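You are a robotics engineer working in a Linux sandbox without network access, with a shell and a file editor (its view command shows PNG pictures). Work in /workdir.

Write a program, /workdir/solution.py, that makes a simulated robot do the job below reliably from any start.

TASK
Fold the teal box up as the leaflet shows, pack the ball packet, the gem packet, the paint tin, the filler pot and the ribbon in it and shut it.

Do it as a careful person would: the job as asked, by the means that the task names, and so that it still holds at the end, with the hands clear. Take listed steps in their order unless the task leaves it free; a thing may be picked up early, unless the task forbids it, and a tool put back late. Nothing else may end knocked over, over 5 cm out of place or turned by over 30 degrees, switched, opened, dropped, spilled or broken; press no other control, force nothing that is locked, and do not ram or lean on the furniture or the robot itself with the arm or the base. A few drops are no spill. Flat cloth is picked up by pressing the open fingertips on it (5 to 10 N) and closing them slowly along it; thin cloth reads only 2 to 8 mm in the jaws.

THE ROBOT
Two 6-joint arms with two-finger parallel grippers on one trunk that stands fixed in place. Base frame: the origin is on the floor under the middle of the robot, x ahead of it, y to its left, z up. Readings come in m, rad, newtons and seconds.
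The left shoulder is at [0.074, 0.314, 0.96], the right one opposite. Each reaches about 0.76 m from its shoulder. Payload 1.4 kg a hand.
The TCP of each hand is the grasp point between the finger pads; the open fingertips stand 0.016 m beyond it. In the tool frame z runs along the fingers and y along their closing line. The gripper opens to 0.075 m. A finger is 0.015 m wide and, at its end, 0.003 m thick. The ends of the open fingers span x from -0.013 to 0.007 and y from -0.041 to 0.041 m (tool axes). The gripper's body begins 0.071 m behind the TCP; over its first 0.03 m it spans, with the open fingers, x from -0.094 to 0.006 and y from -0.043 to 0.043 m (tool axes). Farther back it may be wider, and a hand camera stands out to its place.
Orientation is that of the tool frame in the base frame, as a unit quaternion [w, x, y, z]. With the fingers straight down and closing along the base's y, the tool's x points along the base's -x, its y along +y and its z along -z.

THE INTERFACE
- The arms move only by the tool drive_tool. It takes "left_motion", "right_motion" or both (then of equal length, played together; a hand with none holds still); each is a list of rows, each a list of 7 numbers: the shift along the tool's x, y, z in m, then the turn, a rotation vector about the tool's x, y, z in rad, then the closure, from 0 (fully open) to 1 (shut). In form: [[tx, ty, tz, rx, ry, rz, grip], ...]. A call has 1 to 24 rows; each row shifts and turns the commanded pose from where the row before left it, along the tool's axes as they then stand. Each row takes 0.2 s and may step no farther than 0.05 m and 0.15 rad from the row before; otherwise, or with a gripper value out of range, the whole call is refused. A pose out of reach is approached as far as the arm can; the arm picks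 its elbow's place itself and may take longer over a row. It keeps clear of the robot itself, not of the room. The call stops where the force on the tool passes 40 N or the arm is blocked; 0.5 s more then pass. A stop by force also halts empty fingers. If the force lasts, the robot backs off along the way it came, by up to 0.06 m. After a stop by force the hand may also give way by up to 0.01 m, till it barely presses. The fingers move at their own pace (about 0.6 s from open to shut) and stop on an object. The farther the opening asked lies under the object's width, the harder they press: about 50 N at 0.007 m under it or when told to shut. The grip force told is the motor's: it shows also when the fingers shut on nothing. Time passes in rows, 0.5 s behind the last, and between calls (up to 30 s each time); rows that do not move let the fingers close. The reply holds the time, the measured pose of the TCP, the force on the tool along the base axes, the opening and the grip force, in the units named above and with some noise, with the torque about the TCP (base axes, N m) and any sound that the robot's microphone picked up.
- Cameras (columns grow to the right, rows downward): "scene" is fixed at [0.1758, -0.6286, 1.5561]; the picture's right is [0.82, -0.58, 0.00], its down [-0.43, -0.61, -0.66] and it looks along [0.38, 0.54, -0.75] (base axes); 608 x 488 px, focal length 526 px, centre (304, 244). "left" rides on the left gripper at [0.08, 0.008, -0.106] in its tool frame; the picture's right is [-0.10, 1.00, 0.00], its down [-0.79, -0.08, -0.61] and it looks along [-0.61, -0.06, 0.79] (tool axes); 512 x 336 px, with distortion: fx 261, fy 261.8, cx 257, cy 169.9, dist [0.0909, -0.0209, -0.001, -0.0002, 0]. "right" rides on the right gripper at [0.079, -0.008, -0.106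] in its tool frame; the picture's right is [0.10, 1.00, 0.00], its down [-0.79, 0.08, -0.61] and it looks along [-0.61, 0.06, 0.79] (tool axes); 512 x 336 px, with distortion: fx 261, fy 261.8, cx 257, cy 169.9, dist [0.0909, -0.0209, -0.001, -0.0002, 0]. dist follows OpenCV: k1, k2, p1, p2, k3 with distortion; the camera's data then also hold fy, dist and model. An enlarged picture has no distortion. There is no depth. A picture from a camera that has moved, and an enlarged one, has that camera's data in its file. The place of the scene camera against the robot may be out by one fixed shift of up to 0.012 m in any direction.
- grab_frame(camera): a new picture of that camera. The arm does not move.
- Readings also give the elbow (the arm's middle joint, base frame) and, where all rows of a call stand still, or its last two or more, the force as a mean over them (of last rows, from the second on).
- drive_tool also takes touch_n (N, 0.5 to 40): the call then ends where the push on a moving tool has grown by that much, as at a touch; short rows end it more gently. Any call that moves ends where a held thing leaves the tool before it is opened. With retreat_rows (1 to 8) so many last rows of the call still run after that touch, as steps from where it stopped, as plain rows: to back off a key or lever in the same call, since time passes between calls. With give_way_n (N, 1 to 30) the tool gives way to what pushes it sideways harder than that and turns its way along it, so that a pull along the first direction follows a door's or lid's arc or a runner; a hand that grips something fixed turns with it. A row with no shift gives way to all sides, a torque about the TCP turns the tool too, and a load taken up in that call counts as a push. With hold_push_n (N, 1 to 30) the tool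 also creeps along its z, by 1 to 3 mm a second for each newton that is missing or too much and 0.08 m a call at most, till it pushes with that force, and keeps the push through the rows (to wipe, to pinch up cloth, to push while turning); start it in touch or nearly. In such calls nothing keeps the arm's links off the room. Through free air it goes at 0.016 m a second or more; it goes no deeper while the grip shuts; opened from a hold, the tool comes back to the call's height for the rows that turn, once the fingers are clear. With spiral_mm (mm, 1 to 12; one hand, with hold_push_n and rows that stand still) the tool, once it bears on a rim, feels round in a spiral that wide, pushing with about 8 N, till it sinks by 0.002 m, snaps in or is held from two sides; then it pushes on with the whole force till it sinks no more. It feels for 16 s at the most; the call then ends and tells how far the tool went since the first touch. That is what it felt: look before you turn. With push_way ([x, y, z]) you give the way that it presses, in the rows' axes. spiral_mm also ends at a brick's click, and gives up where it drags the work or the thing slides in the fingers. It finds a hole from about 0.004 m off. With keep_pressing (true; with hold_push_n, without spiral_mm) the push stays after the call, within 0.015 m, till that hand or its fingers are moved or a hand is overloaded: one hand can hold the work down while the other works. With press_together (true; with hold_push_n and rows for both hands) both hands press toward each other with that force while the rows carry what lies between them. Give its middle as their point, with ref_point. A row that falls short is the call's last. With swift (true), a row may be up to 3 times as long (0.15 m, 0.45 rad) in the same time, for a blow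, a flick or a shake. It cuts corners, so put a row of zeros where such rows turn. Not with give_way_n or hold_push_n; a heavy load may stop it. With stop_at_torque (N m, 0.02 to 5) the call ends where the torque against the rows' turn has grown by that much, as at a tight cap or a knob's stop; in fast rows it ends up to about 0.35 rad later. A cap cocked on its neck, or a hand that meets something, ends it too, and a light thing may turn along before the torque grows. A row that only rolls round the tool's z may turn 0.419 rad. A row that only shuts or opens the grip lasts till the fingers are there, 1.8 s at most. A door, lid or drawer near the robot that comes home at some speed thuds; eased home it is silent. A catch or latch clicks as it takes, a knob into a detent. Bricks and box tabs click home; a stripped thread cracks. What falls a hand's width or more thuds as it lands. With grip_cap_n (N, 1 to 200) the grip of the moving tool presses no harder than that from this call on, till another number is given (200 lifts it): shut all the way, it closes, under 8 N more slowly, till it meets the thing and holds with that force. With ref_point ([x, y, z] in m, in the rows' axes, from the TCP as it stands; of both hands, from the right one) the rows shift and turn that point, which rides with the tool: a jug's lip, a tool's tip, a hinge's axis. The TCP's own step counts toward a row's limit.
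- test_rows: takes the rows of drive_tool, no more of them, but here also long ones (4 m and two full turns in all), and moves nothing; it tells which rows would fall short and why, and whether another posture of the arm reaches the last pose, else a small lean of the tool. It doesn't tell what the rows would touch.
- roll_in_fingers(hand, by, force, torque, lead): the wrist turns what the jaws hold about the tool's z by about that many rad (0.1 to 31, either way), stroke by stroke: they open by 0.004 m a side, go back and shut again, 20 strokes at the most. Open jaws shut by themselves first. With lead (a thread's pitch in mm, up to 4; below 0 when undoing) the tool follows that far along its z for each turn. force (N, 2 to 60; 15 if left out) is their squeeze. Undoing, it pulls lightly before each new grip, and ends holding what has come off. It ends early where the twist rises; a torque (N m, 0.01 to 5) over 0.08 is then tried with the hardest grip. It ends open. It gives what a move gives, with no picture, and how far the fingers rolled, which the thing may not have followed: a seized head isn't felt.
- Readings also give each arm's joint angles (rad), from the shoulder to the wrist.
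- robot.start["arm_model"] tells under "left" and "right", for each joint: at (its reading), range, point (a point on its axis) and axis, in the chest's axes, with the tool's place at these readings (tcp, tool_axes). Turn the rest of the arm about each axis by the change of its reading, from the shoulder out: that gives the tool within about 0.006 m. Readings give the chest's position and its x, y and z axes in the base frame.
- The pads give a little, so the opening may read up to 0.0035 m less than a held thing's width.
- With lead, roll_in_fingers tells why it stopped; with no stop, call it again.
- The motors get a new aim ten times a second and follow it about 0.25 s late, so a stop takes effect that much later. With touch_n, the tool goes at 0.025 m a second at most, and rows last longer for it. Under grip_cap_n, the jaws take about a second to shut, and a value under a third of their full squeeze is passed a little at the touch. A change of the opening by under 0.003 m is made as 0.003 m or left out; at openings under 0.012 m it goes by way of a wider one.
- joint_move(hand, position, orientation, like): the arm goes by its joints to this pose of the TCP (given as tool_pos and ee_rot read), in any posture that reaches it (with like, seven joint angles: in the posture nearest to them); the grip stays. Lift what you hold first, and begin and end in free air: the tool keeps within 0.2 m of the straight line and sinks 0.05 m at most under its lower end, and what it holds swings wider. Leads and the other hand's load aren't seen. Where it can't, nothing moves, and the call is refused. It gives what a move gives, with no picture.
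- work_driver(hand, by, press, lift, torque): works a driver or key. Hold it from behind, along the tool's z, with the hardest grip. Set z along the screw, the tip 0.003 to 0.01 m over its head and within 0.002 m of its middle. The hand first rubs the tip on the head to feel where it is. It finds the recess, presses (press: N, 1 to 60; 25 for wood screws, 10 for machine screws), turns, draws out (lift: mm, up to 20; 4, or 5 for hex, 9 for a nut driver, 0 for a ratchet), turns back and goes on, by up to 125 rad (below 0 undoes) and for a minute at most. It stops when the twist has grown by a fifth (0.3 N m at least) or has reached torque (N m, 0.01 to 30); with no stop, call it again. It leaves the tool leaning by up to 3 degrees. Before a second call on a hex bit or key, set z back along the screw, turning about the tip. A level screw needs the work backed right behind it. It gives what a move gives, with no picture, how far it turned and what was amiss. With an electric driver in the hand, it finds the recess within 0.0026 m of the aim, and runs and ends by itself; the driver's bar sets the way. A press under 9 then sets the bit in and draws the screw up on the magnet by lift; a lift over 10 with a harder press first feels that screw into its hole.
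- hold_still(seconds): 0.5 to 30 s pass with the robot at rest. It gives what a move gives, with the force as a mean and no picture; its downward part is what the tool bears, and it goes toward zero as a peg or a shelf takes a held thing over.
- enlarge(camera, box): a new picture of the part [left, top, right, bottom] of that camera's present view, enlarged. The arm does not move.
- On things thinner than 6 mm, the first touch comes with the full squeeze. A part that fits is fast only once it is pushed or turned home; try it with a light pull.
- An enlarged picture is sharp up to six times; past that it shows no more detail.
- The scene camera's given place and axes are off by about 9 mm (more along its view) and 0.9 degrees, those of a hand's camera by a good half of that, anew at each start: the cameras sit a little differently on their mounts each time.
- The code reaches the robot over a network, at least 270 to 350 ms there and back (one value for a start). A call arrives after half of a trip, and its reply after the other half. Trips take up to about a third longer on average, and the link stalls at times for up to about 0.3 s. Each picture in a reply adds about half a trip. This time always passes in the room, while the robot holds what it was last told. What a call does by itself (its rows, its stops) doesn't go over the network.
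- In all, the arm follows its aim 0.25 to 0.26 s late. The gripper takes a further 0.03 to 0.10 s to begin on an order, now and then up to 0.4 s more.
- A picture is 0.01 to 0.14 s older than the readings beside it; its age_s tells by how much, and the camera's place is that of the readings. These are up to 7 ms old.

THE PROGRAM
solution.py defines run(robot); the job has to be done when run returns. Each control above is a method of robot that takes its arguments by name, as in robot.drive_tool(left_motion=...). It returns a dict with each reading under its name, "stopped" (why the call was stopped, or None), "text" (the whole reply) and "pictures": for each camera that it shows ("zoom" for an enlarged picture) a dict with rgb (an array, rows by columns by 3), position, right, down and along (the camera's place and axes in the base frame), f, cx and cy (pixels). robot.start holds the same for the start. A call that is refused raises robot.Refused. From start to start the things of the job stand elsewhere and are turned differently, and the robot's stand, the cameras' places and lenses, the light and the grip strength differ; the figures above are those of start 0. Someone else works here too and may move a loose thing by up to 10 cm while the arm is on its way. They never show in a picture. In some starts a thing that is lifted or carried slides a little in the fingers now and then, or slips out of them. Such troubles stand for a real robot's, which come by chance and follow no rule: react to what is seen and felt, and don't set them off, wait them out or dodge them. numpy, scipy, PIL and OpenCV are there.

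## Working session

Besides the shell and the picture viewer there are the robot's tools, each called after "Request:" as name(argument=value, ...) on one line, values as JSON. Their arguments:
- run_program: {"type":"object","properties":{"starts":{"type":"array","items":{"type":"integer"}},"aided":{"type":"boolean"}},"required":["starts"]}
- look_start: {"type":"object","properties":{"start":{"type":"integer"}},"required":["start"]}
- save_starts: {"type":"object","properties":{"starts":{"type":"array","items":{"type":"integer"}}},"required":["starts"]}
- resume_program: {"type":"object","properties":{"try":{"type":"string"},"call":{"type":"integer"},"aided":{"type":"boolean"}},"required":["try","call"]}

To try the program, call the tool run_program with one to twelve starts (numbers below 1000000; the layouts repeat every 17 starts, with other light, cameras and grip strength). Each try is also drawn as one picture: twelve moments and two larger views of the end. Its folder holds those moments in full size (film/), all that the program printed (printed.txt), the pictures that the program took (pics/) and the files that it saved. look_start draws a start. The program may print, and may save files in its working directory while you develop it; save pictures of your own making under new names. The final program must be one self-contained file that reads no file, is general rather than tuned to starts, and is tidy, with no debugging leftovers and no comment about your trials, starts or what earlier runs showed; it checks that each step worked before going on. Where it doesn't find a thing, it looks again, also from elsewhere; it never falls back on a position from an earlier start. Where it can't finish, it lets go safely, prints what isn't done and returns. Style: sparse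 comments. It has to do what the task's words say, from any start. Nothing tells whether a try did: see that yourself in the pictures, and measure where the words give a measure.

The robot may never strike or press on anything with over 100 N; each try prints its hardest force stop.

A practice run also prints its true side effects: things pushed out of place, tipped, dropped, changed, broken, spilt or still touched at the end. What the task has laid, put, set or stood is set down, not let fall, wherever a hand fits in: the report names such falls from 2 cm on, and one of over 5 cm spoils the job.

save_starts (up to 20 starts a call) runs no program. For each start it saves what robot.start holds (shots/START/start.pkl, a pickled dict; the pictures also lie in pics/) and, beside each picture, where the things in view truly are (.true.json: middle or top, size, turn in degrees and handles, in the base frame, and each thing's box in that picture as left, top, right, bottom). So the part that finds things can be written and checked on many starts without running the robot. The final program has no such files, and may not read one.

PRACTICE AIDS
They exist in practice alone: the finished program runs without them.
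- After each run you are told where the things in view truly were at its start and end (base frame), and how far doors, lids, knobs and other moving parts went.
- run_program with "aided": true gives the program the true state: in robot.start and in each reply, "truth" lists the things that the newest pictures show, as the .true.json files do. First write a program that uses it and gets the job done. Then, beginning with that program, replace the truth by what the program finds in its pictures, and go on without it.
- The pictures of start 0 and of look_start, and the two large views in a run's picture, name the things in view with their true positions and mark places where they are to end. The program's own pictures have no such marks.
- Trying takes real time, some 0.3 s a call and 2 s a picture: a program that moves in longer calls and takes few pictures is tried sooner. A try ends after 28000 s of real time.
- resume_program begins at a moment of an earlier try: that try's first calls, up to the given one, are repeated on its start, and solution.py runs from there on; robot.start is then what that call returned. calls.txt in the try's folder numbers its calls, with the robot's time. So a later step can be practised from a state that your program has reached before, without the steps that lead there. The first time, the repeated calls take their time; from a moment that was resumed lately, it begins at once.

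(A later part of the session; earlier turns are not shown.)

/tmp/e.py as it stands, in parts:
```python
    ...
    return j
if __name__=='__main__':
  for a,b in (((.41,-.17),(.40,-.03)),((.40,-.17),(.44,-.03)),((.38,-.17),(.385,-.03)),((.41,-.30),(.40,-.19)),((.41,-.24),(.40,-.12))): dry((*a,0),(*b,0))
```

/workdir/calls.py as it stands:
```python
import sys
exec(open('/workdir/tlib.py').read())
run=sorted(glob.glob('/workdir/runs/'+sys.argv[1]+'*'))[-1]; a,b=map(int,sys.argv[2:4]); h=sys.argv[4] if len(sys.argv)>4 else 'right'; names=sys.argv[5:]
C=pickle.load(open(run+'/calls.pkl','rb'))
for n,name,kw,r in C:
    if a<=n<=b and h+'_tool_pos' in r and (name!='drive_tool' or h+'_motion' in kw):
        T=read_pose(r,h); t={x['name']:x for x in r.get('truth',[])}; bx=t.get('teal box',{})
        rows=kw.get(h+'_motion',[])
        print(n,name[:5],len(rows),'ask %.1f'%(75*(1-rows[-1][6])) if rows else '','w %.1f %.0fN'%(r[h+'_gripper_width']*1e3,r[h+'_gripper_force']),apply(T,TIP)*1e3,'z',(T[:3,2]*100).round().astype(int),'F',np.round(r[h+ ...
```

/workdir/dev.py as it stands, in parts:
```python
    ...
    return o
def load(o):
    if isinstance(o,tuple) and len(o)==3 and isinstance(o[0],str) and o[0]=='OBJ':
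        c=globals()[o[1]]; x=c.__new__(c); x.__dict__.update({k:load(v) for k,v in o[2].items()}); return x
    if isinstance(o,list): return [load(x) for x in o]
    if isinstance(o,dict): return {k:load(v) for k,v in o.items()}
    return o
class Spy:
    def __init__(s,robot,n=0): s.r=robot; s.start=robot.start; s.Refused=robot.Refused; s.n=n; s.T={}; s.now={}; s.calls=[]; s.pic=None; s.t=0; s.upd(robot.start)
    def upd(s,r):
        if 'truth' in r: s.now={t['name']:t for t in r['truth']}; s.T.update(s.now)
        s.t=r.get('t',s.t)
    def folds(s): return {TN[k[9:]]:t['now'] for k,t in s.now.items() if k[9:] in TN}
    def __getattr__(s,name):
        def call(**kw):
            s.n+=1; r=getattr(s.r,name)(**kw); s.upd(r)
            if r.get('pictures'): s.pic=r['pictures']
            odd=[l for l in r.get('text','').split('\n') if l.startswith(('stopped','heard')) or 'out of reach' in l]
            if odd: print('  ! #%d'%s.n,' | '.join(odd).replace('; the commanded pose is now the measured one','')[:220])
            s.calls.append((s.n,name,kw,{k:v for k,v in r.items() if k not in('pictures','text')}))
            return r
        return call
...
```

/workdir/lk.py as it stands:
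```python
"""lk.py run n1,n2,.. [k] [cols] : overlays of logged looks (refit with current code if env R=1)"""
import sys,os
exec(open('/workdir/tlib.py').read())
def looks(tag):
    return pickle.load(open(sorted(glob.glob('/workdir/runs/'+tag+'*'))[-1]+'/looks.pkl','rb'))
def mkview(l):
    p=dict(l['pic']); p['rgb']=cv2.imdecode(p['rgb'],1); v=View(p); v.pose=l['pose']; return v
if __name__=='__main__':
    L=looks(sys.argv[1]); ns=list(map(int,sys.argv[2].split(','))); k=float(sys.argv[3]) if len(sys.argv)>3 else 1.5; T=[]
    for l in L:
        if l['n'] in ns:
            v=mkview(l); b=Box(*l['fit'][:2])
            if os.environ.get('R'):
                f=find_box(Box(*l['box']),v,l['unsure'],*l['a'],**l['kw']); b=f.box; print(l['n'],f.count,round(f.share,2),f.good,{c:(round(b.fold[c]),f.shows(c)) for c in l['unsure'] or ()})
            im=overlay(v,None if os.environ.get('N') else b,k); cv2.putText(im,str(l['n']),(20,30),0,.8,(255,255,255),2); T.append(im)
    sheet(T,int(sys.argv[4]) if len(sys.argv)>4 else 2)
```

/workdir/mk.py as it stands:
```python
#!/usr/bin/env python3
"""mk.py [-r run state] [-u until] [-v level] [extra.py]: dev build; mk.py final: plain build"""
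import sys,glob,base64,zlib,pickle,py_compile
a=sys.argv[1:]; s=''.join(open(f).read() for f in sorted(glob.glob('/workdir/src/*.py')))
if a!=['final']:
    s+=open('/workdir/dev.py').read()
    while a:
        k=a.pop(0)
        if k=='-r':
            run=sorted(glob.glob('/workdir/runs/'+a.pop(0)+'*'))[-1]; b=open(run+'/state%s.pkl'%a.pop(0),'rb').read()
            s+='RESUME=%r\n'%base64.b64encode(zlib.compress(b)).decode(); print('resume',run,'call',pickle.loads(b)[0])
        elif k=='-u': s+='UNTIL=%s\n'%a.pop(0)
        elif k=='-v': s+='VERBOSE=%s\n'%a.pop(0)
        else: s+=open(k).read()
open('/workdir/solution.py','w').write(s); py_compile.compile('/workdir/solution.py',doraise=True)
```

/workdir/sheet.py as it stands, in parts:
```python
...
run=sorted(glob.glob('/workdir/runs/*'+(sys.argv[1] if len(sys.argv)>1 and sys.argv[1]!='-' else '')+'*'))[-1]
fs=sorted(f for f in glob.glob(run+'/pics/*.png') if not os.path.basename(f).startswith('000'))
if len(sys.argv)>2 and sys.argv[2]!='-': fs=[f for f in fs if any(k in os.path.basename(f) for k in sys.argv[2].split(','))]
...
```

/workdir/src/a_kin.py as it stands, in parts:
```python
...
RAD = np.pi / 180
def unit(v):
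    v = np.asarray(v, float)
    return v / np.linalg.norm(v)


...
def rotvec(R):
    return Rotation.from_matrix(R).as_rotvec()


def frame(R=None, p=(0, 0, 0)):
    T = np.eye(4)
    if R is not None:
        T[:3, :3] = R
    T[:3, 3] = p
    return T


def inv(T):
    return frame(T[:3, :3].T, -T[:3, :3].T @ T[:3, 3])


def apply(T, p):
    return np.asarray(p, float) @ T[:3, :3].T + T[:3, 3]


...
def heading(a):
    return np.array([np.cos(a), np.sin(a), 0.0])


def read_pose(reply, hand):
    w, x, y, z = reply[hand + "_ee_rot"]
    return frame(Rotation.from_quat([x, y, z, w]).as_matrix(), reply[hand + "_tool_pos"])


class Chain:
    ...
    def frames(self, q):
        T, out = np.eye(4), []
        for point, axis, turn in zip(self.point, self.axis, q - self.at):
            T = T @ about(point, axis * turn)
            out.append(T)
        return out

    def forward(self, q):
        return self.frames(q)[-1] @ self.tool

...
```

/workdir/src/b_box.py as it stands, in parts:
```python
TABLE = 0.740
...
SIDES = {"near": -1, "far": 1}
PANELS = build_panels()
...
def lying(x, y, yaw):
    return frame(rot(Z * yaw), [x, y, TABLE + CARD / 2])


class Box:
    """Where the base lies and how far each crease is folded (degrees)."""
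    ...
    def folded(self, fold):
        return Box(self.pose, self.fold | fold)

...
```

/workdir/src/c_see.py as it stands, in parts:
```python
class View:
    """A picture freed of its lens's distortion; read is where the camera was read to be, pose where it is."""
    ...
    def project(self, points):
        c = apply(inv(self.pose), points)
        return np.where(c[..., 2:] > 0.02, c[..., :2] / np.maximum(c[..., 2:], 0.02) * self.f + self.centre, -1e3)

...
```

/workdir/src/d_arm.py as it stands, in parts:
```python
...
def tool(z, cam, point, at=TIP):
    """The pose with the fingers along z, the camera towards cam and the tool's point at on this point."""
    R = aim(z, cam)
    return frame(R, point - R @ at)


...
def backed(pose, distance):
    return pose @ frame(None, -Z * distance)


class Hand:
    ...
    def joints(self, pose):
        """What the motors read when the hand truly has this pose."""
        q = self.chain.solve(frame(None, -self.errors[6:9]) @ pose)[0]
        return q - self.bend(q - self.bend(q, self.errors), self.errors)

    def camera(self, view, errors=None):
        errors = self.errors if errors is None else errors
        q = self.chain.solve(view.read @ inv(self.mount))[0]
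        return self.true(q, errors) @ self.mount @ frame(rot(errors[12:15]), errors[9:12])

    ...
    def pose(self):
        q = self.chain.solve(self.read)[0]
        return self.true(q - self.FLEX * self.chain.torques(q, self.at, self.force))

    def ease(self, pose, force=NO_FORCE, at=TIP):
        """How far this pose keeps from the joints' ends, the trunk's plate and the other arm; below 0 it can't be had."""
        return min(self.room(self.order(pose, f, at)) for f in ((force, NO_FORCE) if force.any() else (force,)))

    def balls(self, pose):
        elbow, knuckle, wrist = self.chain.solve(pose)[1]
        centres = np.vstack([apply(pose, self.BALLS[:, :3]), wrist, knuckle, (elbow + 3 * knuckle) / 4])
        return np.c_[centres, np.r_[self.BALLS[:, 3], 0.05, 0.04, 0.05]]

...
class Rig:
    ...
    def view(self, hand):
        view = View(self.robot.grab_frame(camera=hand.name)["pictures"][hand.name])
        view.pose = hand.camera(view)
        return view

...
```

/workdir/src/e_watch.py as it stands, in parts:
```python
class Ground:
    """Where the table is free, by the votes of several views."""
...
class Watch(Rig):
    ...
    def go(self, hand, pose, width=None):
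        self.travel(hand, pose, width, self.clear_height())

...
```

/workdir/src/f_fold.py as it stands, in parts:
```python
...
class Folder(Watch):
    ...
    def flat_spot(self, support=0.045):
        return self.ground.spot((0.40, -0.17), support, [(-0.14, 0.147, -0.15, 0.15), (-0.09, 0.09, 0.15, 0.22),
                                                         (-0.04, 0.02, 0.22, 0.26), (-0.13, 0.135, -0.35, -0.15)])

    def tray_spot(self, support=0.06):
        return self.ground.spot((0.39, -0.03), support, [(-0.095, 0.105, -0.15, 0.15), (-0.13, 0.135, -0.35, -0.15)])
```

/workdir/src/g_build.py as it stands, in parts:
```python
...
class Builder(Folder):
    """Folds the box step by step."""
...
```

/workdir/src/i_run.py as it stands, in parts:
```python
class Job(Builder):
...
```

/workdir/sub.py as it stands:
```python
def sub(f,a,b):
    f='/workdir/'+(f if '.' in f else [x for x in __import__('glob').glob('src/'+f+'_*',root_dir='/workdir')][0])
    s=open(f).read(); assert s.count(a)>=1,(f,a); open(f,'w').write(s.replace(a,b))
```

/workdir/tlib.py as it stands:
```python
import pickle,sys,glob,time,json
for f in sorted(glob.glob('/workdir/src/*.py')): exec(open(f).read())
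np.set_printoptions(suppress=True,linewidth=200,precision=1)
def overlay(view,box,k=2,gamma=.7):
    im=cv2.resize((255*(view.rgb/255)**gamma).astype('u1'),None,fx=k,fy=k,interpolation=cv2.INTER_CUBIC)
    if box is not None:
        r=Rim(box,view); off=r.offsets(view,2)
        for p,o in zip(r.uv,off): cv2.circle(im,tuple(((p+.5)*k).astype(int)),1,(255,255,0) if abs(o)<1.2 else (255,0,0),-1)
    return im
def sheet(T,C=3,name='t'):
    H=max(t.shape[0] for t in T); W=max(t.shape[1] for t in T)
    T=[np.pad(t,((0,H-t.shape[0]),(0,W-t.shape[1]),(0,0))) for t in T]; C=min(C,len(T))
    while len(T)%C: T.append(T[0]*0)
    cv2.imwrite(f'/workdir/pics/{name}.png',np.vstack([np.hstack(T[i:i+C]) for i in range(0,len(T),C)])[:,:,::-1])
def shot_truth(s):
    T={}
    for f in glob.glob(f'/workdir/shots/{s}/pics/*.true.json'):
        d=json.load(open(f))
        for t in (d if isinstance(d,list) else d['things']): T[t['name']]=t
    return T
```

```bash
cd /workdir && cat > /tmp/c.py <<'E'
exec(open('/tmp/e.py').read().split("if __name__")[0])
j=Job(r)
for s in (3,5,7,12):
    C=pickle.load(open(f'runs/056_start{s}/calls.pkl','rb')); t=open(f'runs/056_start{s}/out.txt').read()
    for n in map(int,re.findall(r'#(\d+) right hand out of reach',t)):
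        x=[c for c in C if c[0]==n][0][3]; L=j.left.balls(read_pose(x,'left')); Rr=j.right.balls(read_pose(x,'right'))
        D=np.linalg.norm(Rr[:,None,:3]-L[:,:3],axis=2)-L[:,3]-Rr[:,3:]; i=np.unravel_index(D.argmin(),D.shape); print(s,n,'%.3f'%D.min(),i[0],i[1],end=' | ')
E
python3 /tmp/c.py; echo; python3 calls.py 056_start5 60 66 right "left side"; python3 calls.py 056_start5 127 132 right "left side";  python3 calls.py 056_start12 141 148 right "left side"; python3 calls.py 056_start7 160 172 right "right side"
```

```text
3 227 0.039 8 9 | 5 303 0.041 8 5 | 5 331 0.043 8 5 | 5 359 0.041 8 5 | 7 254 0.037 8 5 | 7 282 0.036 8 5 | 7 310 0.036 8 5 | 12 268 -0.004 8 6 | 12 284 0.000 8 6 | 12 288 -0.001 8 6 | 
60 drive 1 ask 62.3 w 62.7 0N [ 464.6 -198.4  742.3] z [-13  -2 -99] F [-5 -1  1] [0.356, -0.183, 0.742]  {'left side': 0.0}
61 drive 2 ask 62.3 w 62.7 0N [ 467.9 -196.9  740.6] z [-12  -1 -99] F [1 0 1] [0.356, -0.183, 0.741]  {'left side': 0.0}
62 drive 7 ask 62.3 w 62.7 0N [ 465.7 -195.3  740. ] z [-13  -1 -99] F [-1 -1 28] [0.356, -0.183, 0.741]  {'left side': 0.0}
63 drive 6 ask 48.4 w 53.1 8N [ 460.2 -195.6  739.4] z [-14  -1 -99] F [ 1  0 28] [0.357, -0.183, 0.741]  {'left side': 0.0}
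64 drive 3 ask 49.1 w 52.8 22N [ 458.4 -195.8  739.1] z [-14  -1 -99] F [ 3  0 28] [0.357, -0.183, 0.741]  {'left side': 0.0}
65 drive 10 ask 49.1 w 48.6 0N [ 463.1 -197.6  743.4] z [ 43  -6 -90] F [-1 -1  1] [0.356, -0.183, 0.741]  {'left side': 0.0}
66 joint 0  w 49.0 0N [ 463.9 -198.5  743.3] z [ 43  -6 -90] F [-2 -2  0] [0.356, -0.183, 0.742]  {'left side': 0.0}
127 drive 1 ask 59.0 w 58.9 0N [ 458.2 -197.2  744.6] z [-13  -2 -99] F [-4 -1  1] [0.353, -0.182, 0.742]  {'left side': 21.5}
128 drive 1 ask 59.0 w 58.9 0N [ 459.5 -196.8  745.6] z [-13  -2 -99] F [-2 -1  0] [0.353, -0.182, 0.742]  {'left side': 21.5}
129 drive 2 ask 59.0 w 58.9 0N [ 459.1 -196.8  740.2] z [-14  -2 -99] F [-2  0  2] [0.353, -0.182, 0.741]  {'left side': 21.5}
130 drive 7 ask 59.0 w 58.9 0N [ 454.7 -196.2  739. ] z [-15  -2 -99] F [ 2  0 28] [0.353, -0.182, 0.741]  {'left side': 21.5}
131 drive 6 ask 44.4 w 48.0 0N [ 449.5 -199.4  742.5] z [-16  -4 -99] F [1 1 0] [0.345, -0.184, 0.742]  {'left side': 22.8}
132 joint 0  w 50.9 0N [ 450.5 -197.7  742.2] z [-15  -3 -99] F [ 4  1 -1] [0.345, -0.184, 0.742]  {'left side': 22.5}
141 drive 2 ask 61.2 w 61.0 0N [ 569.4 -203.9  743.6] z [  -4    1 -100] F [0 0 1] [0.459, -0.164, 0.742]  {'left side': 14.2}
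142 drive 7 ask 61.2 w 61.0 0N [ 567.2 -204.6  739.1] z [  -4    1 -100] F [ 1  0 18] [0.459, -0.164, 0.741]  {'left side': 14.2}
143 drive 6 ask 46.9 w 52.9 8N [ 563.5 -204.5  739.1] z [  -5    1 -100] F [ 3  0 18] [0.46, -0.164, 0.741]  {'left side': 14.3}
144 drive 3 ask 48.9 w 50.2 8N [ 563.4 -204.6  739.3] z [  -5    0 -100] F [-1 -1 18] [0.459, -0.165, 0.741]  {'left side': 15.1}
145 drive 10 ask 48.9 w 48.6 0N [ 565.3 -202.5  759.9] z [ 58   3 -81] F [1 0 0] [0.459, -0.164, 0.741]  {'left side': 21.4}
146 drive 2 ask 48.9 w 48.1 0N [ 557.2 -203.8  753. ] z [ 56   2 -83] F [ 5 -1  9] [0.458, -0.164, 0.741]  {'left side': 21.4}
147 hold_ 0  w 48.1 0N [ 557.  -204.   752.9] z [ 56   2 -83] F [4 0 8] [0.458, -0.164, 0.741]  {'left side': 21.4}
148 drive 7 ask 75.0 w 74.5 0N [ 573.8 -203.7  767.6] z [ 59   2 -81] F [1 0 0] [0.457, -0.164, 0.742]  {'left side': 21.4}
160 drive 4 ask 56.8 w 57.1 0N [ 290.2 -157.4  743.6] z [  -3    4 -100] F [0 0 1] [0.395, -0.159, 0.742]  {'right side': 32.2}
161 drive 1 ask 56.8 w 57.1 0N [ 286.3 -159.7  743.1] z [  -3    3 -100] F [-3 -2  0] [0.395, -0.159, 0.742]  {'right side': 32.2}
162 drive 1 ask 56.8 w 57.1 0N [ 285.2 -160.5  743.6] z [  -4    3 -100] F [ 0 -1  0] [0.395, -0.159, 0.742]  {'right side': 32.2}
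163 drive 2 ask 56.8 w 56.8 0N [ 287.3 -159.4  741. ] z [  -3    3 -100] F [0 0 3] [0.395, -0.159, 0.741]  {'right side': 32.2}
164 drive 2 ask 56.8 w 57.1 0N [ 286.8 -159.3  741. ] z [  -4    3 -100] F [0 0 4] [0.395, -0.159, 0.741]  {'right side': 32.2}
165 drive 15 ask 4.1 w 15.7 4N [ 298.2 -158.1  753.3] z [   0    3 -100] F [-1  0 -2] [0.396, -0.158, 0.742]  {'right side': 65.7}
166 drive 7 ask 4.1 w 12.9 4N [ 300.3 -159.1  757.3] z [  -1    3 -100] F [-3 -2  0] [0.395, -0.159, 0.743] 1 {'right side': 69.4}
167 drive 5 ask 4.1 w 4.5 3N [ 309.9 -158.3  766.6] z [  -1    3 -100] F [1 0 0] [0.396, -0.159, 0.747] 4 {'right side': 80.6}
168 drive 1 ask 4.1 w 4.5 3N [ 310.3 -158.8  766.9] z [  -2    3 -100] F [-1  0  1] [0.397, -0.159, 0.747] 4 {'right side': 80.6}
169 drive 1 ask 0.0 w 2.2 53N [ 311.  -158.4  767.2] z [  -2    3 -100] F [0 0 0] [0.395, -0.159, 0.747] 4 {'right side': 84.9}
170 drive 16 ask 0.0 w 2.2 53N [ 328.9 -157.9  765.3] z [-64   4 -77] F [-3 -1  1] [0.403, -0.158, 0.746] 3 {'right side': 124.3}
171 hold_ 0  w 2.2 53N [ 329.2 -157.9  765.3] z [-64   4 -77] F [-3 -1  1] [0.403, -0.158, 0.746] 3 {'right side': 124.3}
172 drive 8 ask 0.0 w 2.2 53N [ 310.2 -159.1  764.5] z [  -4    3 -100] F [4 2 0] [0.394, -0.16, 0.746] 3 {'right side': 87.4}
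```

```bash
cd /workdir && cat > /tmp/g.py <<'E'
exec(open('/workdir/lk.py').read().split("if __name__")[0])
src=open('/workdir/dev.py').read(); exec(src[src.index('def load'):src.index('class Spy')])
T=[]
for s in sys.argv[1:]:
    run=sorted(glob.glob('runs/'+s+'*'))[-1]; J=load(pickle.load(open(run+'/state1.pkl','rb'))[2])
    g=(255*J.ground.blocked[::-1,::-1]).astype('u1'); T.append(cv2.cvtColor(cv2.resize(g,None,fx=2,fy=2,interpolation=0),cv2.COLOR_GRAY2RGB))
    P=sorted(glob.glob(run+'/pics/*right.png'))
    T+=[cv2.resize(cv2.imread(p)[:,:,::-1],None,fx=.8,fy=.8) for p in (P[-1:] if 0 else [p for p in P if int(p.split('/')[-1][:3])<=999][12:15])]
sheet(T,4)
E
ls runs/056_start12/pics | grep png | head -22 | tr '\n' ' '; python3 /tmp/g.py 056_start12 056_start3
```

```text
000_left.png 000_right.png 000_scene.png 002_scene.png 005_right.png 007_right.png 010_right.png 013_right.png 015_right.png 018_right.png 020_right.png 023_right.png 025_right.png 028_right.png 031_right.png 035_right.png 039_right.png 042_right.png 044_right.png 047_right.png 048_scene.png 050_right.png 
```

View /workdir/pics/t.png

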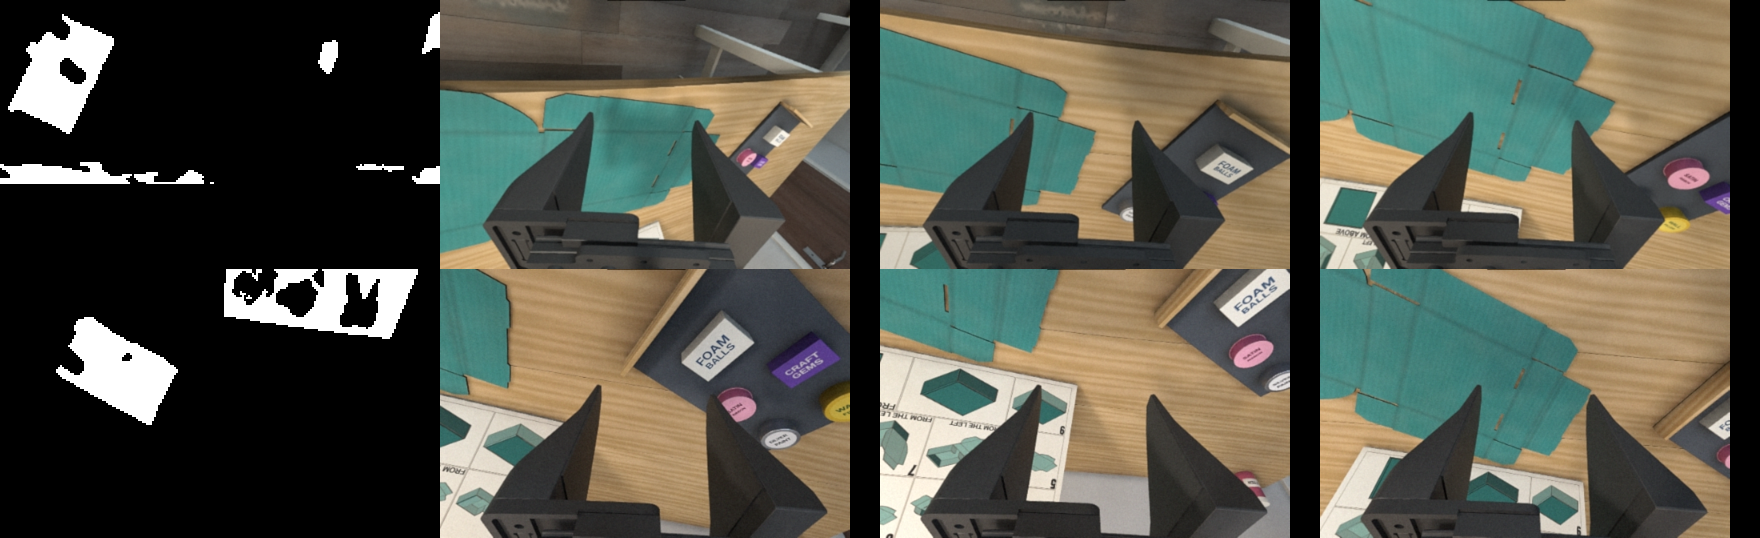

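```bash
cd /workdir && python3 - <<'E'
from sub import sub
sub('e','''        warmth = [(view.rgb[..., 0] - view.rgb[..., 2]) / (view.rgb[..., 0] + 25) for view in views]
        wood = np.percentile(warmth, 80)
        flat = [(view.teal > 0.15) | (warm > 0.55 * wood) for view, warm in zip(views, warmth)]
''','''        red, _, blue = np.moveaxis([view.rgb for view in views], -1, 0)
        warmth = (red - blue).clip(0) / np.sqrt(red + 10)
        flat = (warmth > 0.52 * np.percentile(warmth, 80)) | (np.array([view.teal for view in views]) > 0.15)
''')
E
cat > /tmp/g.py <<'E'
exec(open('/workdir/lk.py').read().split("if __name__")[0])
src=open('/workdir/dev.py').read(); exec(src[src.index('def load'):src.index('class Spy')])
def picture(p):
    d=json.load(open(p[:-4]+'.json')); d['rgb']=cv2.imread(p)[:,:,::-1]; return d
if __name__=='__main__':
  T=[]
  for s in sys.argv[1:]:
    run=sorted(glob.glob('runs/'+s+'*'))[-1]; J=load(pickle.load(open(run+'/state1.pkl','rb'))[2]); P=sorted(glob.glob(run+'/pics/*.png'))
    P=P[:[i for i,p in enumerate(P) if 'scene' in p][2]]; V=[View(picture(p)) for p in P[3:] if 'right' in p]
    for v in V: v.pose=J.hands[1].camera(v)
    J.ground=Ground(V); print(s,J.ground.edge,np.round([J.flat_spot(),J.flat_spot(.09),J.tray_spot(),J.tray_spot(.082)],3)[:,:2].tolist())
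    g=(255*J.ground.blocked[::-1,::-1]).astype('u1'); T.append(cv2.cvtColor(cv2.resize(g,None,fx=2,fy=2,interpolation=0),cv2.COLOR_GRAY2RGB))
  sheet(T,4)
E
python3 /tmp/g.py 056_start12 056_start3 056_start5 056_start7
cat > /tmp/c.py <<'E'
exec(open('/tmp/e.py').read().split("if __name__")[0])
j=Job(r); far=j.left.others*0+[9,9,9,0]
def earposes(box,name,lead,tilt,goal):
    side=PANELS[name][0]; s,e=SIDES[side],PANELS[name][2][0]
    grip=tool([-s*np.cos(tilt*RAD),-e*np.sin(tilt*RAD),0],Y*e*s,np.array([s*.1135,e*.1305,0]))
    P=[box.folded({side:87,name:a}).frames[name]@grip for a in np.linspace(lead,goal,8)]; return [backed(P[0],.06)]+P
j.left.others=j.right.others=far
for name,lead in (('far front ear',22),('near front ear',0)):
  res=[]
  boxes=[Box(lying(.40,y,0)) for y in (-.17,-.26)]
  RB=[np.vstack([j.right.balls(T) for T in earposes(b,name,lead,0,138)]) for b in boxes]
  for px,py,zx,zy,c in itertools.product((-.06,0,.06),(.185,),(-.6,-.3,0,.3,.6),(-.5,-.8),(120,150,180,210,240,270,90,60)):
    d=9;e=9;low=9
    for b,R in zip(boxes,RB):
        T=b.pose@tool([zx,zy,-1],heading(c*RAD),np.array([px,py,0])); L=j.left.balls(T)
        d=min(d,(np.linalg.norm(R[:,None,:3]-L[:,:3],axis=2)-L[:,3]-R[:,3:]).min()); e=min(e,j.left.ease(T,-12*Z),j.left.ease(backed(T,.1)))
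        low=min(low,(apply(T,[[x,y,-.071] for x in(-.094,.006) for y in(-.043,.043)]+[[.095,0,-.1]])[:,2]-TABLE).min())
    if e>.08 and low>.04: res.append((round(d,3),round(e,2),round(low,3),px,py,zx,zy,c))
  print(name); [print('  ',*x) for x in sorted(res)[::-1][:5]]
E
python3 /tmp/c.py
```

```text
056_start12 0.27250000000000013 [[0.46, -0.17], [0.46, -0.17], [0.425, -0.03], [0.425, -0.03]]
056_start3 0.20750000000000005 [[0.39, -0.255], [0.39, -0.255], [0.37, -0.18], [0.37, -0.18]]
056_start5 0.20750000000000005 [[0.4, -0.17], [0.4, -0.17], [0.39, -0.045], [0.39, -0.045]]
056_start7 0.19250000000000003 [[0.4, -0.17], [0.4, -0.17], [0.39, -0.03], [0.39, -0.03]]
far front ear
   0.069 0.08 0.041 -0.06 0.185 0.3 -0.8 60
   0.055 0.08 0.055 -0.06 0.185 0.3 -0.5 60
   0.042 0.16 0.043 -0.06 0.185 0 -0.8 60
   0.037 0.18 0.043 -0.06 0.185 0 -0.5 210
   0.037 0.13 0.043 0 0.185 0.6 -0.5 60
near front ear
   0.052 0.53 0.043 0.06 0.185 0 -0.8 150
   0.047 0.51 0.042 0.06 0.185 0 -0.8 180
   0.04 0.58 0.043 0.06 0.185 0 -0.8 120
   0.038 0.43 0.043 0.06 0.185 0.3 -0.8 150
   0.037 0.31 0.06 0.06 0.185 0 -0.5 150
```

View /workdir/pics/t.png

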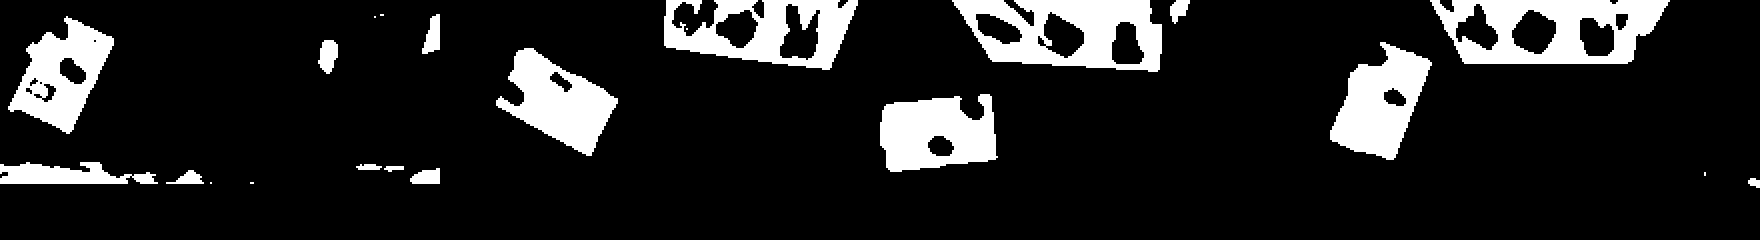

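```bash
cd /workdir && cat > /tmp/g2.py <<'E'
exec(open('/tmp/g.py').read().split("if __name__")[0])
run='runs/056_start12'; J=load(pickle.load(open(run+'/state1.pkl','rb'))[2]); P=sorted(glob.glob(run+'/pics/*.png'))
P=P[:[i for i,p in enumerate(P) if 'scene' in p][2]]; V=[View(picture(p)) for p in P[3:] if 'right' in p]
for v in V: v.pose=J.hands[1].camera(v)
red,_,blue=np.moveaxis([v.rgb for v in V],-1,0); w=(red-blue).clip(0)/np.sqrt(red+10); th=.52*np.percentile(w,80); print(th)
T=[]
for i in (0,1,6,8,10,15):
    im=V[i].rgb.astype('u1').copy(); im[w[i]>th,2]=255
    for x in (.30,.33,.355):
        for u in V[i].project(np.array([[x,y,TABLE] for y in np.arange(-.45,-.05,.02)])): cv2.circle(im,tuple(u.astype(int)),2,(255,0,0),-1)
    T.append(im)
sheet(T,3)
E
python3 /tmp/g2.py
```

```text
Traceback (most recent call last):
  File "/tmp/g2.py", line 1, in <module>
    exec(open('/tmp/g.py').read().split("if __name__")[0])
    ~~~~^^^^^^^^^^^^^^^^^^^^^^^^^^^^^^^^^^^^^^^^^^^^^^^^^^
  File "<string>", line 1
    exec(open('/workdir/lk.py').read().split("
                                             ^
SyntaxError: unterminated string literal (detected at line 1)
```

View /workdir/pics/t.png

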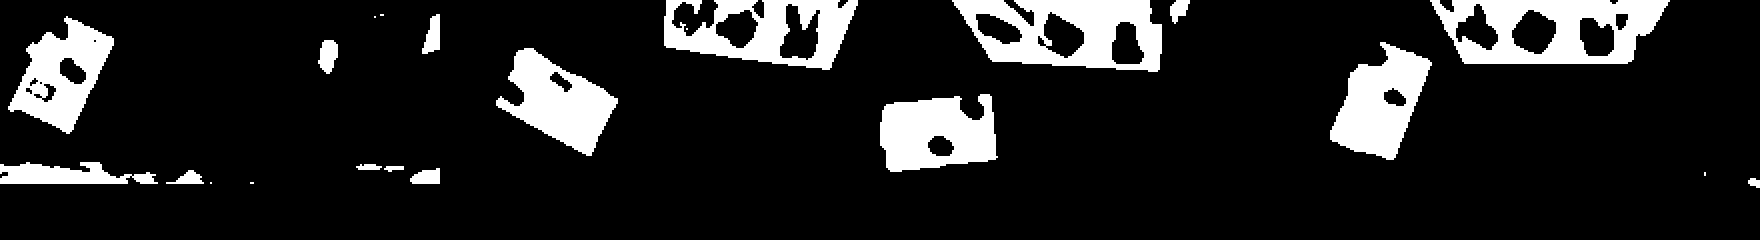

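```bash
cd /workdir && cat > glib.py <<'E'
exec(open('/workdir/lk.py').read().split("if __"+"name__")[0])
src=open('/workdir/dev.py').read(); exec(src[src.index('def load'):src.index('class Spy')])
def picture(p):
    d=json.load(open(p[:-4]+'.json')); d['rgb']=cv2.imread(p)[:,:,::-1]; return d
def rundir(s): return sorted(glob.glob('/workdir/runs/'+s+'*'))[-1]
def job(s,k): 
    J=load(pickle.load(open(rundir(s)+'/state%d.pkl'%k,'rb'))[2]); J.left,J.right=J.hands; return J
E
sed -i "1s/.*/exec(open('\/workdir\/glib.py').read())/" /tmp/g2.py; python3 /tmp/g2.py
```

```text
1.1350816
```

View /workdir/pics/t.png

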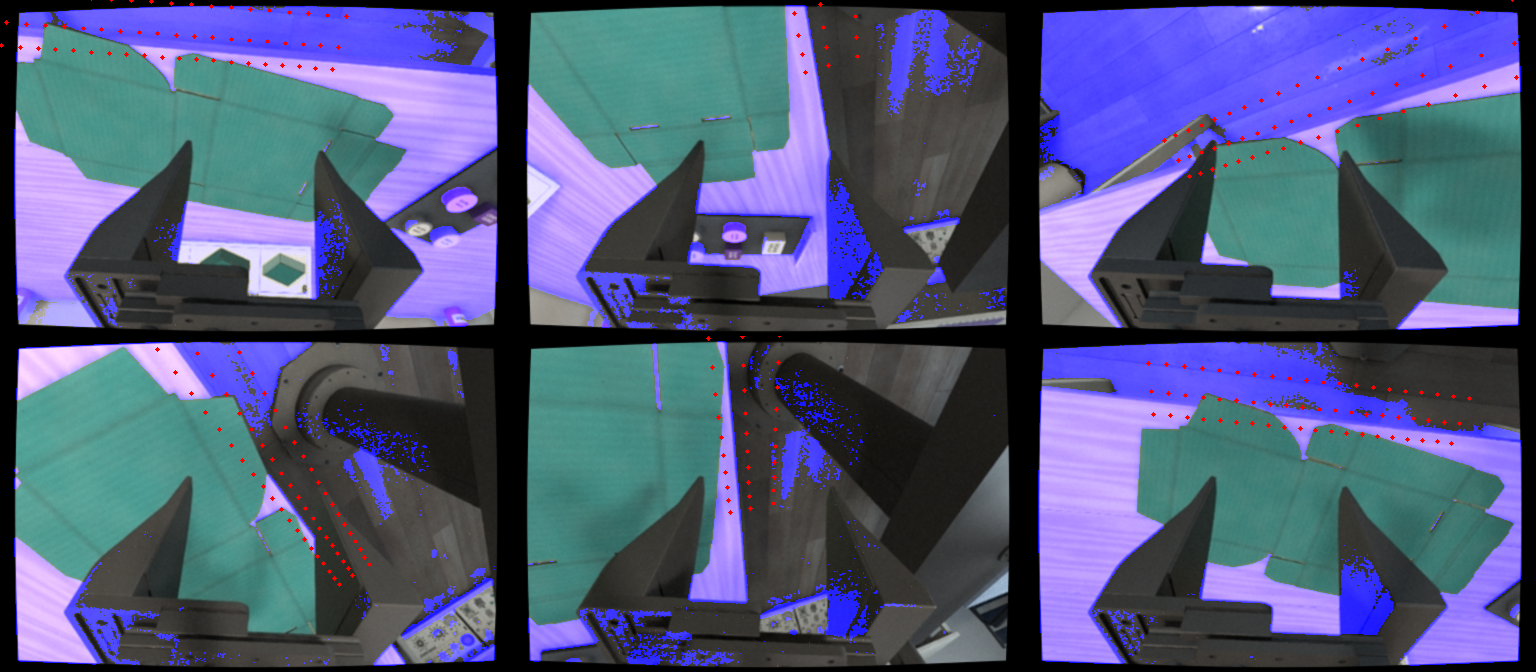

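```bash
cd /workdir && sed -i 's/0.52 \* np.percentile(warmth, 80)/0.55 * np.percentile(warmth, 96)/' src/e_watch.py && python3 /tmp/g.py 056_start12 056_start3 056_start5 056_start7
python3 - <<'E'
import re
s=open('/tmp/c.py').read()
s=s.replace("itertools.product((-.06,0,.06),(.185,),(-.6,-.3,0,.3,.6),(-.5,-.8),(120,150,180,210,240,270,90,60))","itertools.product((-.065,.065),(.19,),(-.3,0,.3,.6,.9),(-.5,-.8,-1.1),(120,150,180,210,240,90,75))").replace("low>.04","low>.03").replace("[:5]","[:7]")
open('/tmp/c.py','w').write(s)
E
python3 /tmp/c.py
```

```text
056_start12 0.3425000000000002 [[0.4, -0.17], [0.435, -0.17], [0.405, -0.03], [0.425, -0.03]]
056_start3 0.20750000000000005 [[0.385, -0.255], [0.385, -0.255], [0.36, -0.175], [0.36, -0.175]]
056_start5 0.21250000000000005 [[0.4, -0.17], [0.4, -0.17], [0.39, -0.045], [0.39, -0.045]]
056_start7 0.19250000000000003 [[0.4, -0.17], [0.4, -0.17], [0.39, -0.03], [0.39, -0.03]]
far front ear
   0.067 0.12 0.037 -0.065 0.19 0.3 -0.5 240
   0.056 0.09 0.043 -0.065 0.19 0.3 -0.8 75
   0.054 0.25 0.035 -0.065 0.19 0 -0.5 240
   0.045 0.1 0.057 -0.065 0.19 0.3 -0.5 75
   0.044 0.16 0.043 -0.065 0.19 0 -0.5 210
   0.039 0.14 0.042 -0.065 0.19 0 -0.8 180
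   0.039 0.13 0.033 -0.065 0.19 0.3 -0.8 90
near front ear
   0.059 0.55 0.043 0.065 0.19 0 -0.8 150
   0.052 0.52 0.042 0.065 0.19 0 -0.8 180
   0.047 0.59 0.043 0.065 0.19 0 -0.8 120
   0.046 0.42 0.039 0.065 0.19 0.3 -0.8 180
   0.044 0.44 0.043 0.065 0.19 0.3 -0.8 150
   0.044 0.29 0.06 0.065 0.19 0 -0.5 150
   0.042 0.32 0.033 0.065 0.19 0.6 -0.8 180
```

View /workdir/pics/t.png

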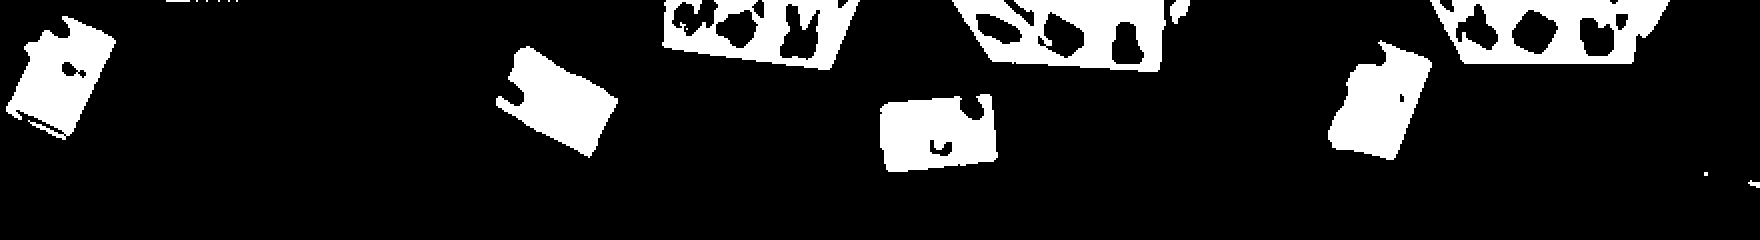

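```bash
cd /workdir && cat > /tmp/x.py <<'E'
def probe(self):
    self.go(self.right, tool([0.25,0,-1],-X,apply(self.box.pose,[0,-.15,.13])))
    def sweep(name,lead,tilt,goal,d):
        side=PANELS[name][0]; s,e=SIDES[side],PANELS[name][2][0]
        grip=tool([-s*np.cos(tilt*RAD),-e*np.sin(tilt*RAD),0],Y*e*s,np.array([s*.1135,e*.1305,0]))
        P=[self.box.folded({side:87,name:a}).frames[name]@grip for a in np.linspace(goal,lead,9)]; P.append(backed(P[-1],.05))
        told=self.right.told; rows=[]
        for T in P:
            T=self.right.chain.forward(self.right.joints(T)); T=frame(None,d)@T; st=inv(told)@T; told=T
            rows.append([*st[:3,3].tolist(),*rotvec(st[:3,:3]).tolist(),1.0])
        return 'other arm' in self.robot.test_rows(right_motion=rows)['text']
    for name,lead,C in (('far front ear',22,[(-.065,.3,-.5,240),(-.065,0,-.5,240),(-.065,.3,-.8,75),(-.065,0,-.8,180),(-.065,.3,-1.1,180),(-.065,0,-1.1,150),(-.065,0,-1.5,180),(-.065,.6,-.5,180),(-.065,.4,-.8,210),(-.065,.6,-.8,120),(-.05,.22,-.5,153)]),
                        ('near front ear',0,[(.065,0,-.8,150),(.065,0,-1.1,180),(.065,-.3,-.8,150),(.065,.3,-.8,120),(.05,0,-.58,163)])):
        for px,zx,zy,c in C:
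            T=self.box.pose@tool([zx,zy,-1],heading(c*RAD),np.array([px,.19,.012]))
            if self.left.ease(T)<0.02: print(name,px,zx,zy,c,'ease',self.left.ease(T)); continue
            self.go(self.left,T,0); ok=None
            for d in range(-20,61,10):
                if sweep(name,lead,0,138,unit([-1 if 'far' in name else .5,1,0])*d/1000): break
                ok=d
            print(name,px,zx,zy,c,'margin',ok,'ease %.2f'%self.left.ease(T))
Builder.ears=probe; UNTIL=4
E
./mk.py -r 056_start7 3 /tmp/x.py
```

```text
resume /workdir/runs/056_start7 call 204
```

Request:
resume_program(try="056_start7", call=204, aided=true)

```text
start 7: the program ran to its end; ended at 555 s after 140 calls; force stops 0; side effects: none; picture: runs/057_start7/film.png
truly, at the start (base frame, m): teal box middle [0.4, -0.177, 0.741], turned 173.0 degrees; ball packet middle [0.422, 0.274, 0.758], turned 70.0 degrees; teal box inside top [0.4, -0.179, 0.743], turned 173.0 degrees; gem packet middle [0.511, 0.283, 0.757], turned 70.0 degrees; paint tin middle [0.561, 0.179, 0.758], turned 70.0 degrees; filler pot middle [0.589, 0.254, 0.758], turned 70.0 degrees; ribbon middle [0.483, 0.208, 0.757], turned 70.0 degrees; teal box right front ear middle [0.306, -0.053, 0.741], turned to -0.0 degrees (shut 90.0, open 0.0); teal box right side middle [0.292, -0.165, 0.741], turned to -0.0 degrees (shut 90.0, open 0.0); teal box front wall middle [0.413, -0.065, 0.741], turned to -0.0 degrees (shut 90.0, open 0.0); teal box wall top middle [0.417, -0.035, 0.741], turned to -0.0 degrees (shut 90.0, open 0.0); teal box inner wall middle [0.42, -0.006, 0.741], turned to -0.0 degrees (shut 90.0, open 0.0); supplies board middle [0.486, 0.25, 0.758], turned 70.0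 degrees; teal box right back ear middle [0.279, -0.276, 0.741], turned to 0.0 degrees (shut 90.0, open 0.0); teal box back wall middle [0.386, -0.29, 0.741], turned to -0.0 degrees (shut 90.0, open 0.0); teal box left front ear middle [0.52, -0.078, 0.741], turned to -0.0 degrees (shut 90.0, open 0.0)
truly, at the end (base frame, m): teal box middle [0.394, -0.16, 0.742], turned 180.0 degrees; ball packet middle [0.422, 0.274, 0.758], turned 70.0 degrees; teal box inside top [0.394, -0.162, 0.743], turned 180.0 degrees; gem packet middle [0.511, 0.283, 0.757], turned 70.0 degrees; ribbon middle [0.483, 0.208, 0.757], turned 70.0 degrees; teal box inner wall middle [0.394, 0.013, 0.742], turned to -0.0 degrees (shut 90.0, open 0.0); teal box wall top middle [0.394, -0.017, 0.742], turned to -0.0 degrees (shut 90.0, open 0.0); teal box left front ear middle [0.481, -0.048, 0.767], turned to -1.0 degrees (shut 90.0, open 0.0); teal box front wall middle [0.394, -0.047, 0.742], turned to 0.0 degrees (shut 90.0, open 0.0); teal box back wall middle [0.394, -0.273, 0.742], turned to -0.0 degrees (shut 90.0, open 0.0); teal box right back ear middle [0.305, -0.273, 0.767], turned to 0.1 degrees (shut 90.0, open 0.0); teal box left back ear middle [0.481, -0.273, 0.767], turned to -1.1 degrees (shut 90.0, open 0.0); teal box lid middle [0.394, -0.381, 0.741], turned to 0.0 degrees (shut 90.0, open 0.0); teal box right front ear middle [0.305, -0.047, 0.767], turned to 0.1 degrees (shut 90.0, open 0.0); teal box right lid wing middle [0.296, -0.385, 0.742], turned to 0.0 degrees (shut 90.0, open 0.0); teal box left lid wing middle [0.492, -0.385, 0.742], turned to 0.8 degrees (shut 90.0, open 0.0)
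truly, parts that move: teal box right front ear turns from 90 (shut) to 0 (open) degrees: -0 at the start, -0 to 0.1 on the way, 0.1 at the end; teal box right side turns from 90 (shut) to 0 (open) degrees: -0 at the start, -0 to 124.3 on the way, 72.9 at the end; teal box front wall turns from 90 (shut) to 0 (open) degrees: -0 at the start, -0 to 0.2 on the way, 0 at the end; teal box wall top turns from 90 (shut) to 0 (open) degrees: -0 at the start, -0 to -0 on the way, -0 at the end; teal box inner wall turns from 90 (shut) to 0 (open) degrees: -0 at the start, -0 to -0 on the way, -0 at the end; teal box right back ear turns from 90 (shut) to 0 (open) degrees: 0 at the start, 0 to 0.2 on the way, 0.1 at the end; teal box back wall turns from 90 (shut) to 0 (open) degrees: -0 at the start, -0.2 to 1.3 on the way, -0 at the end; teal box left front ear turns from 90 (shut) to 0 (open) degrees: -0 at the start, -1.1 to -0 on the way, -1 at the end
```

```bash
cd /workdir && cat $(ls -d runs/* | tail -1)/out.txt | cut -c1-200
```

```text
== 3 the ears #204 t=424
far front ear -0.065 0.3 -0.5 240 margin 40 ease 0.16
far front ear -0.065 0 -0.5 240 margin 30 ease 0.26
far front ear -0.065 0.3 -0.8 75 margin 60 ease 0.12
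far front ear -0.065 0 -0.8 180 margin 60 ease 0.16
far front ear -0.065 0.3 -1.1 180 margin 60 ease 0.09
far front ear -0.065 0 -1.1 150 margin 60 ease 0.18
far front ear -0.065 0 -1.5 180 margin 60 ease 0.15
far front ear -0.065 0.6 -0.5 180 ease 0.0166787498950135
far front ear -0.065 0.4 -0.8 210 margin 60 ease 0.07
far front ear -0.065 0.6 -0.8 120 margin 60 ease 0.11
far front ear -0.05 0.22 -0.5 153 margin -20 ease 0.17
near front ear 0.065 0 -0.8 150 margin 50 ease 0.58
near front ear 0.065 0 -1.1 180 margin 60 ease 0.55
near front ear 0.065 -0.3 -0.8 150 margin 50 ease 0.47
near front ear 0.065 0.3 -0.8 120 margin 0 ease 0.51
near front ear 0.05 0 -0.58 163 margin 20 ease 0.52
== end #344 t=553 T(0.394 -0.160 0)
```

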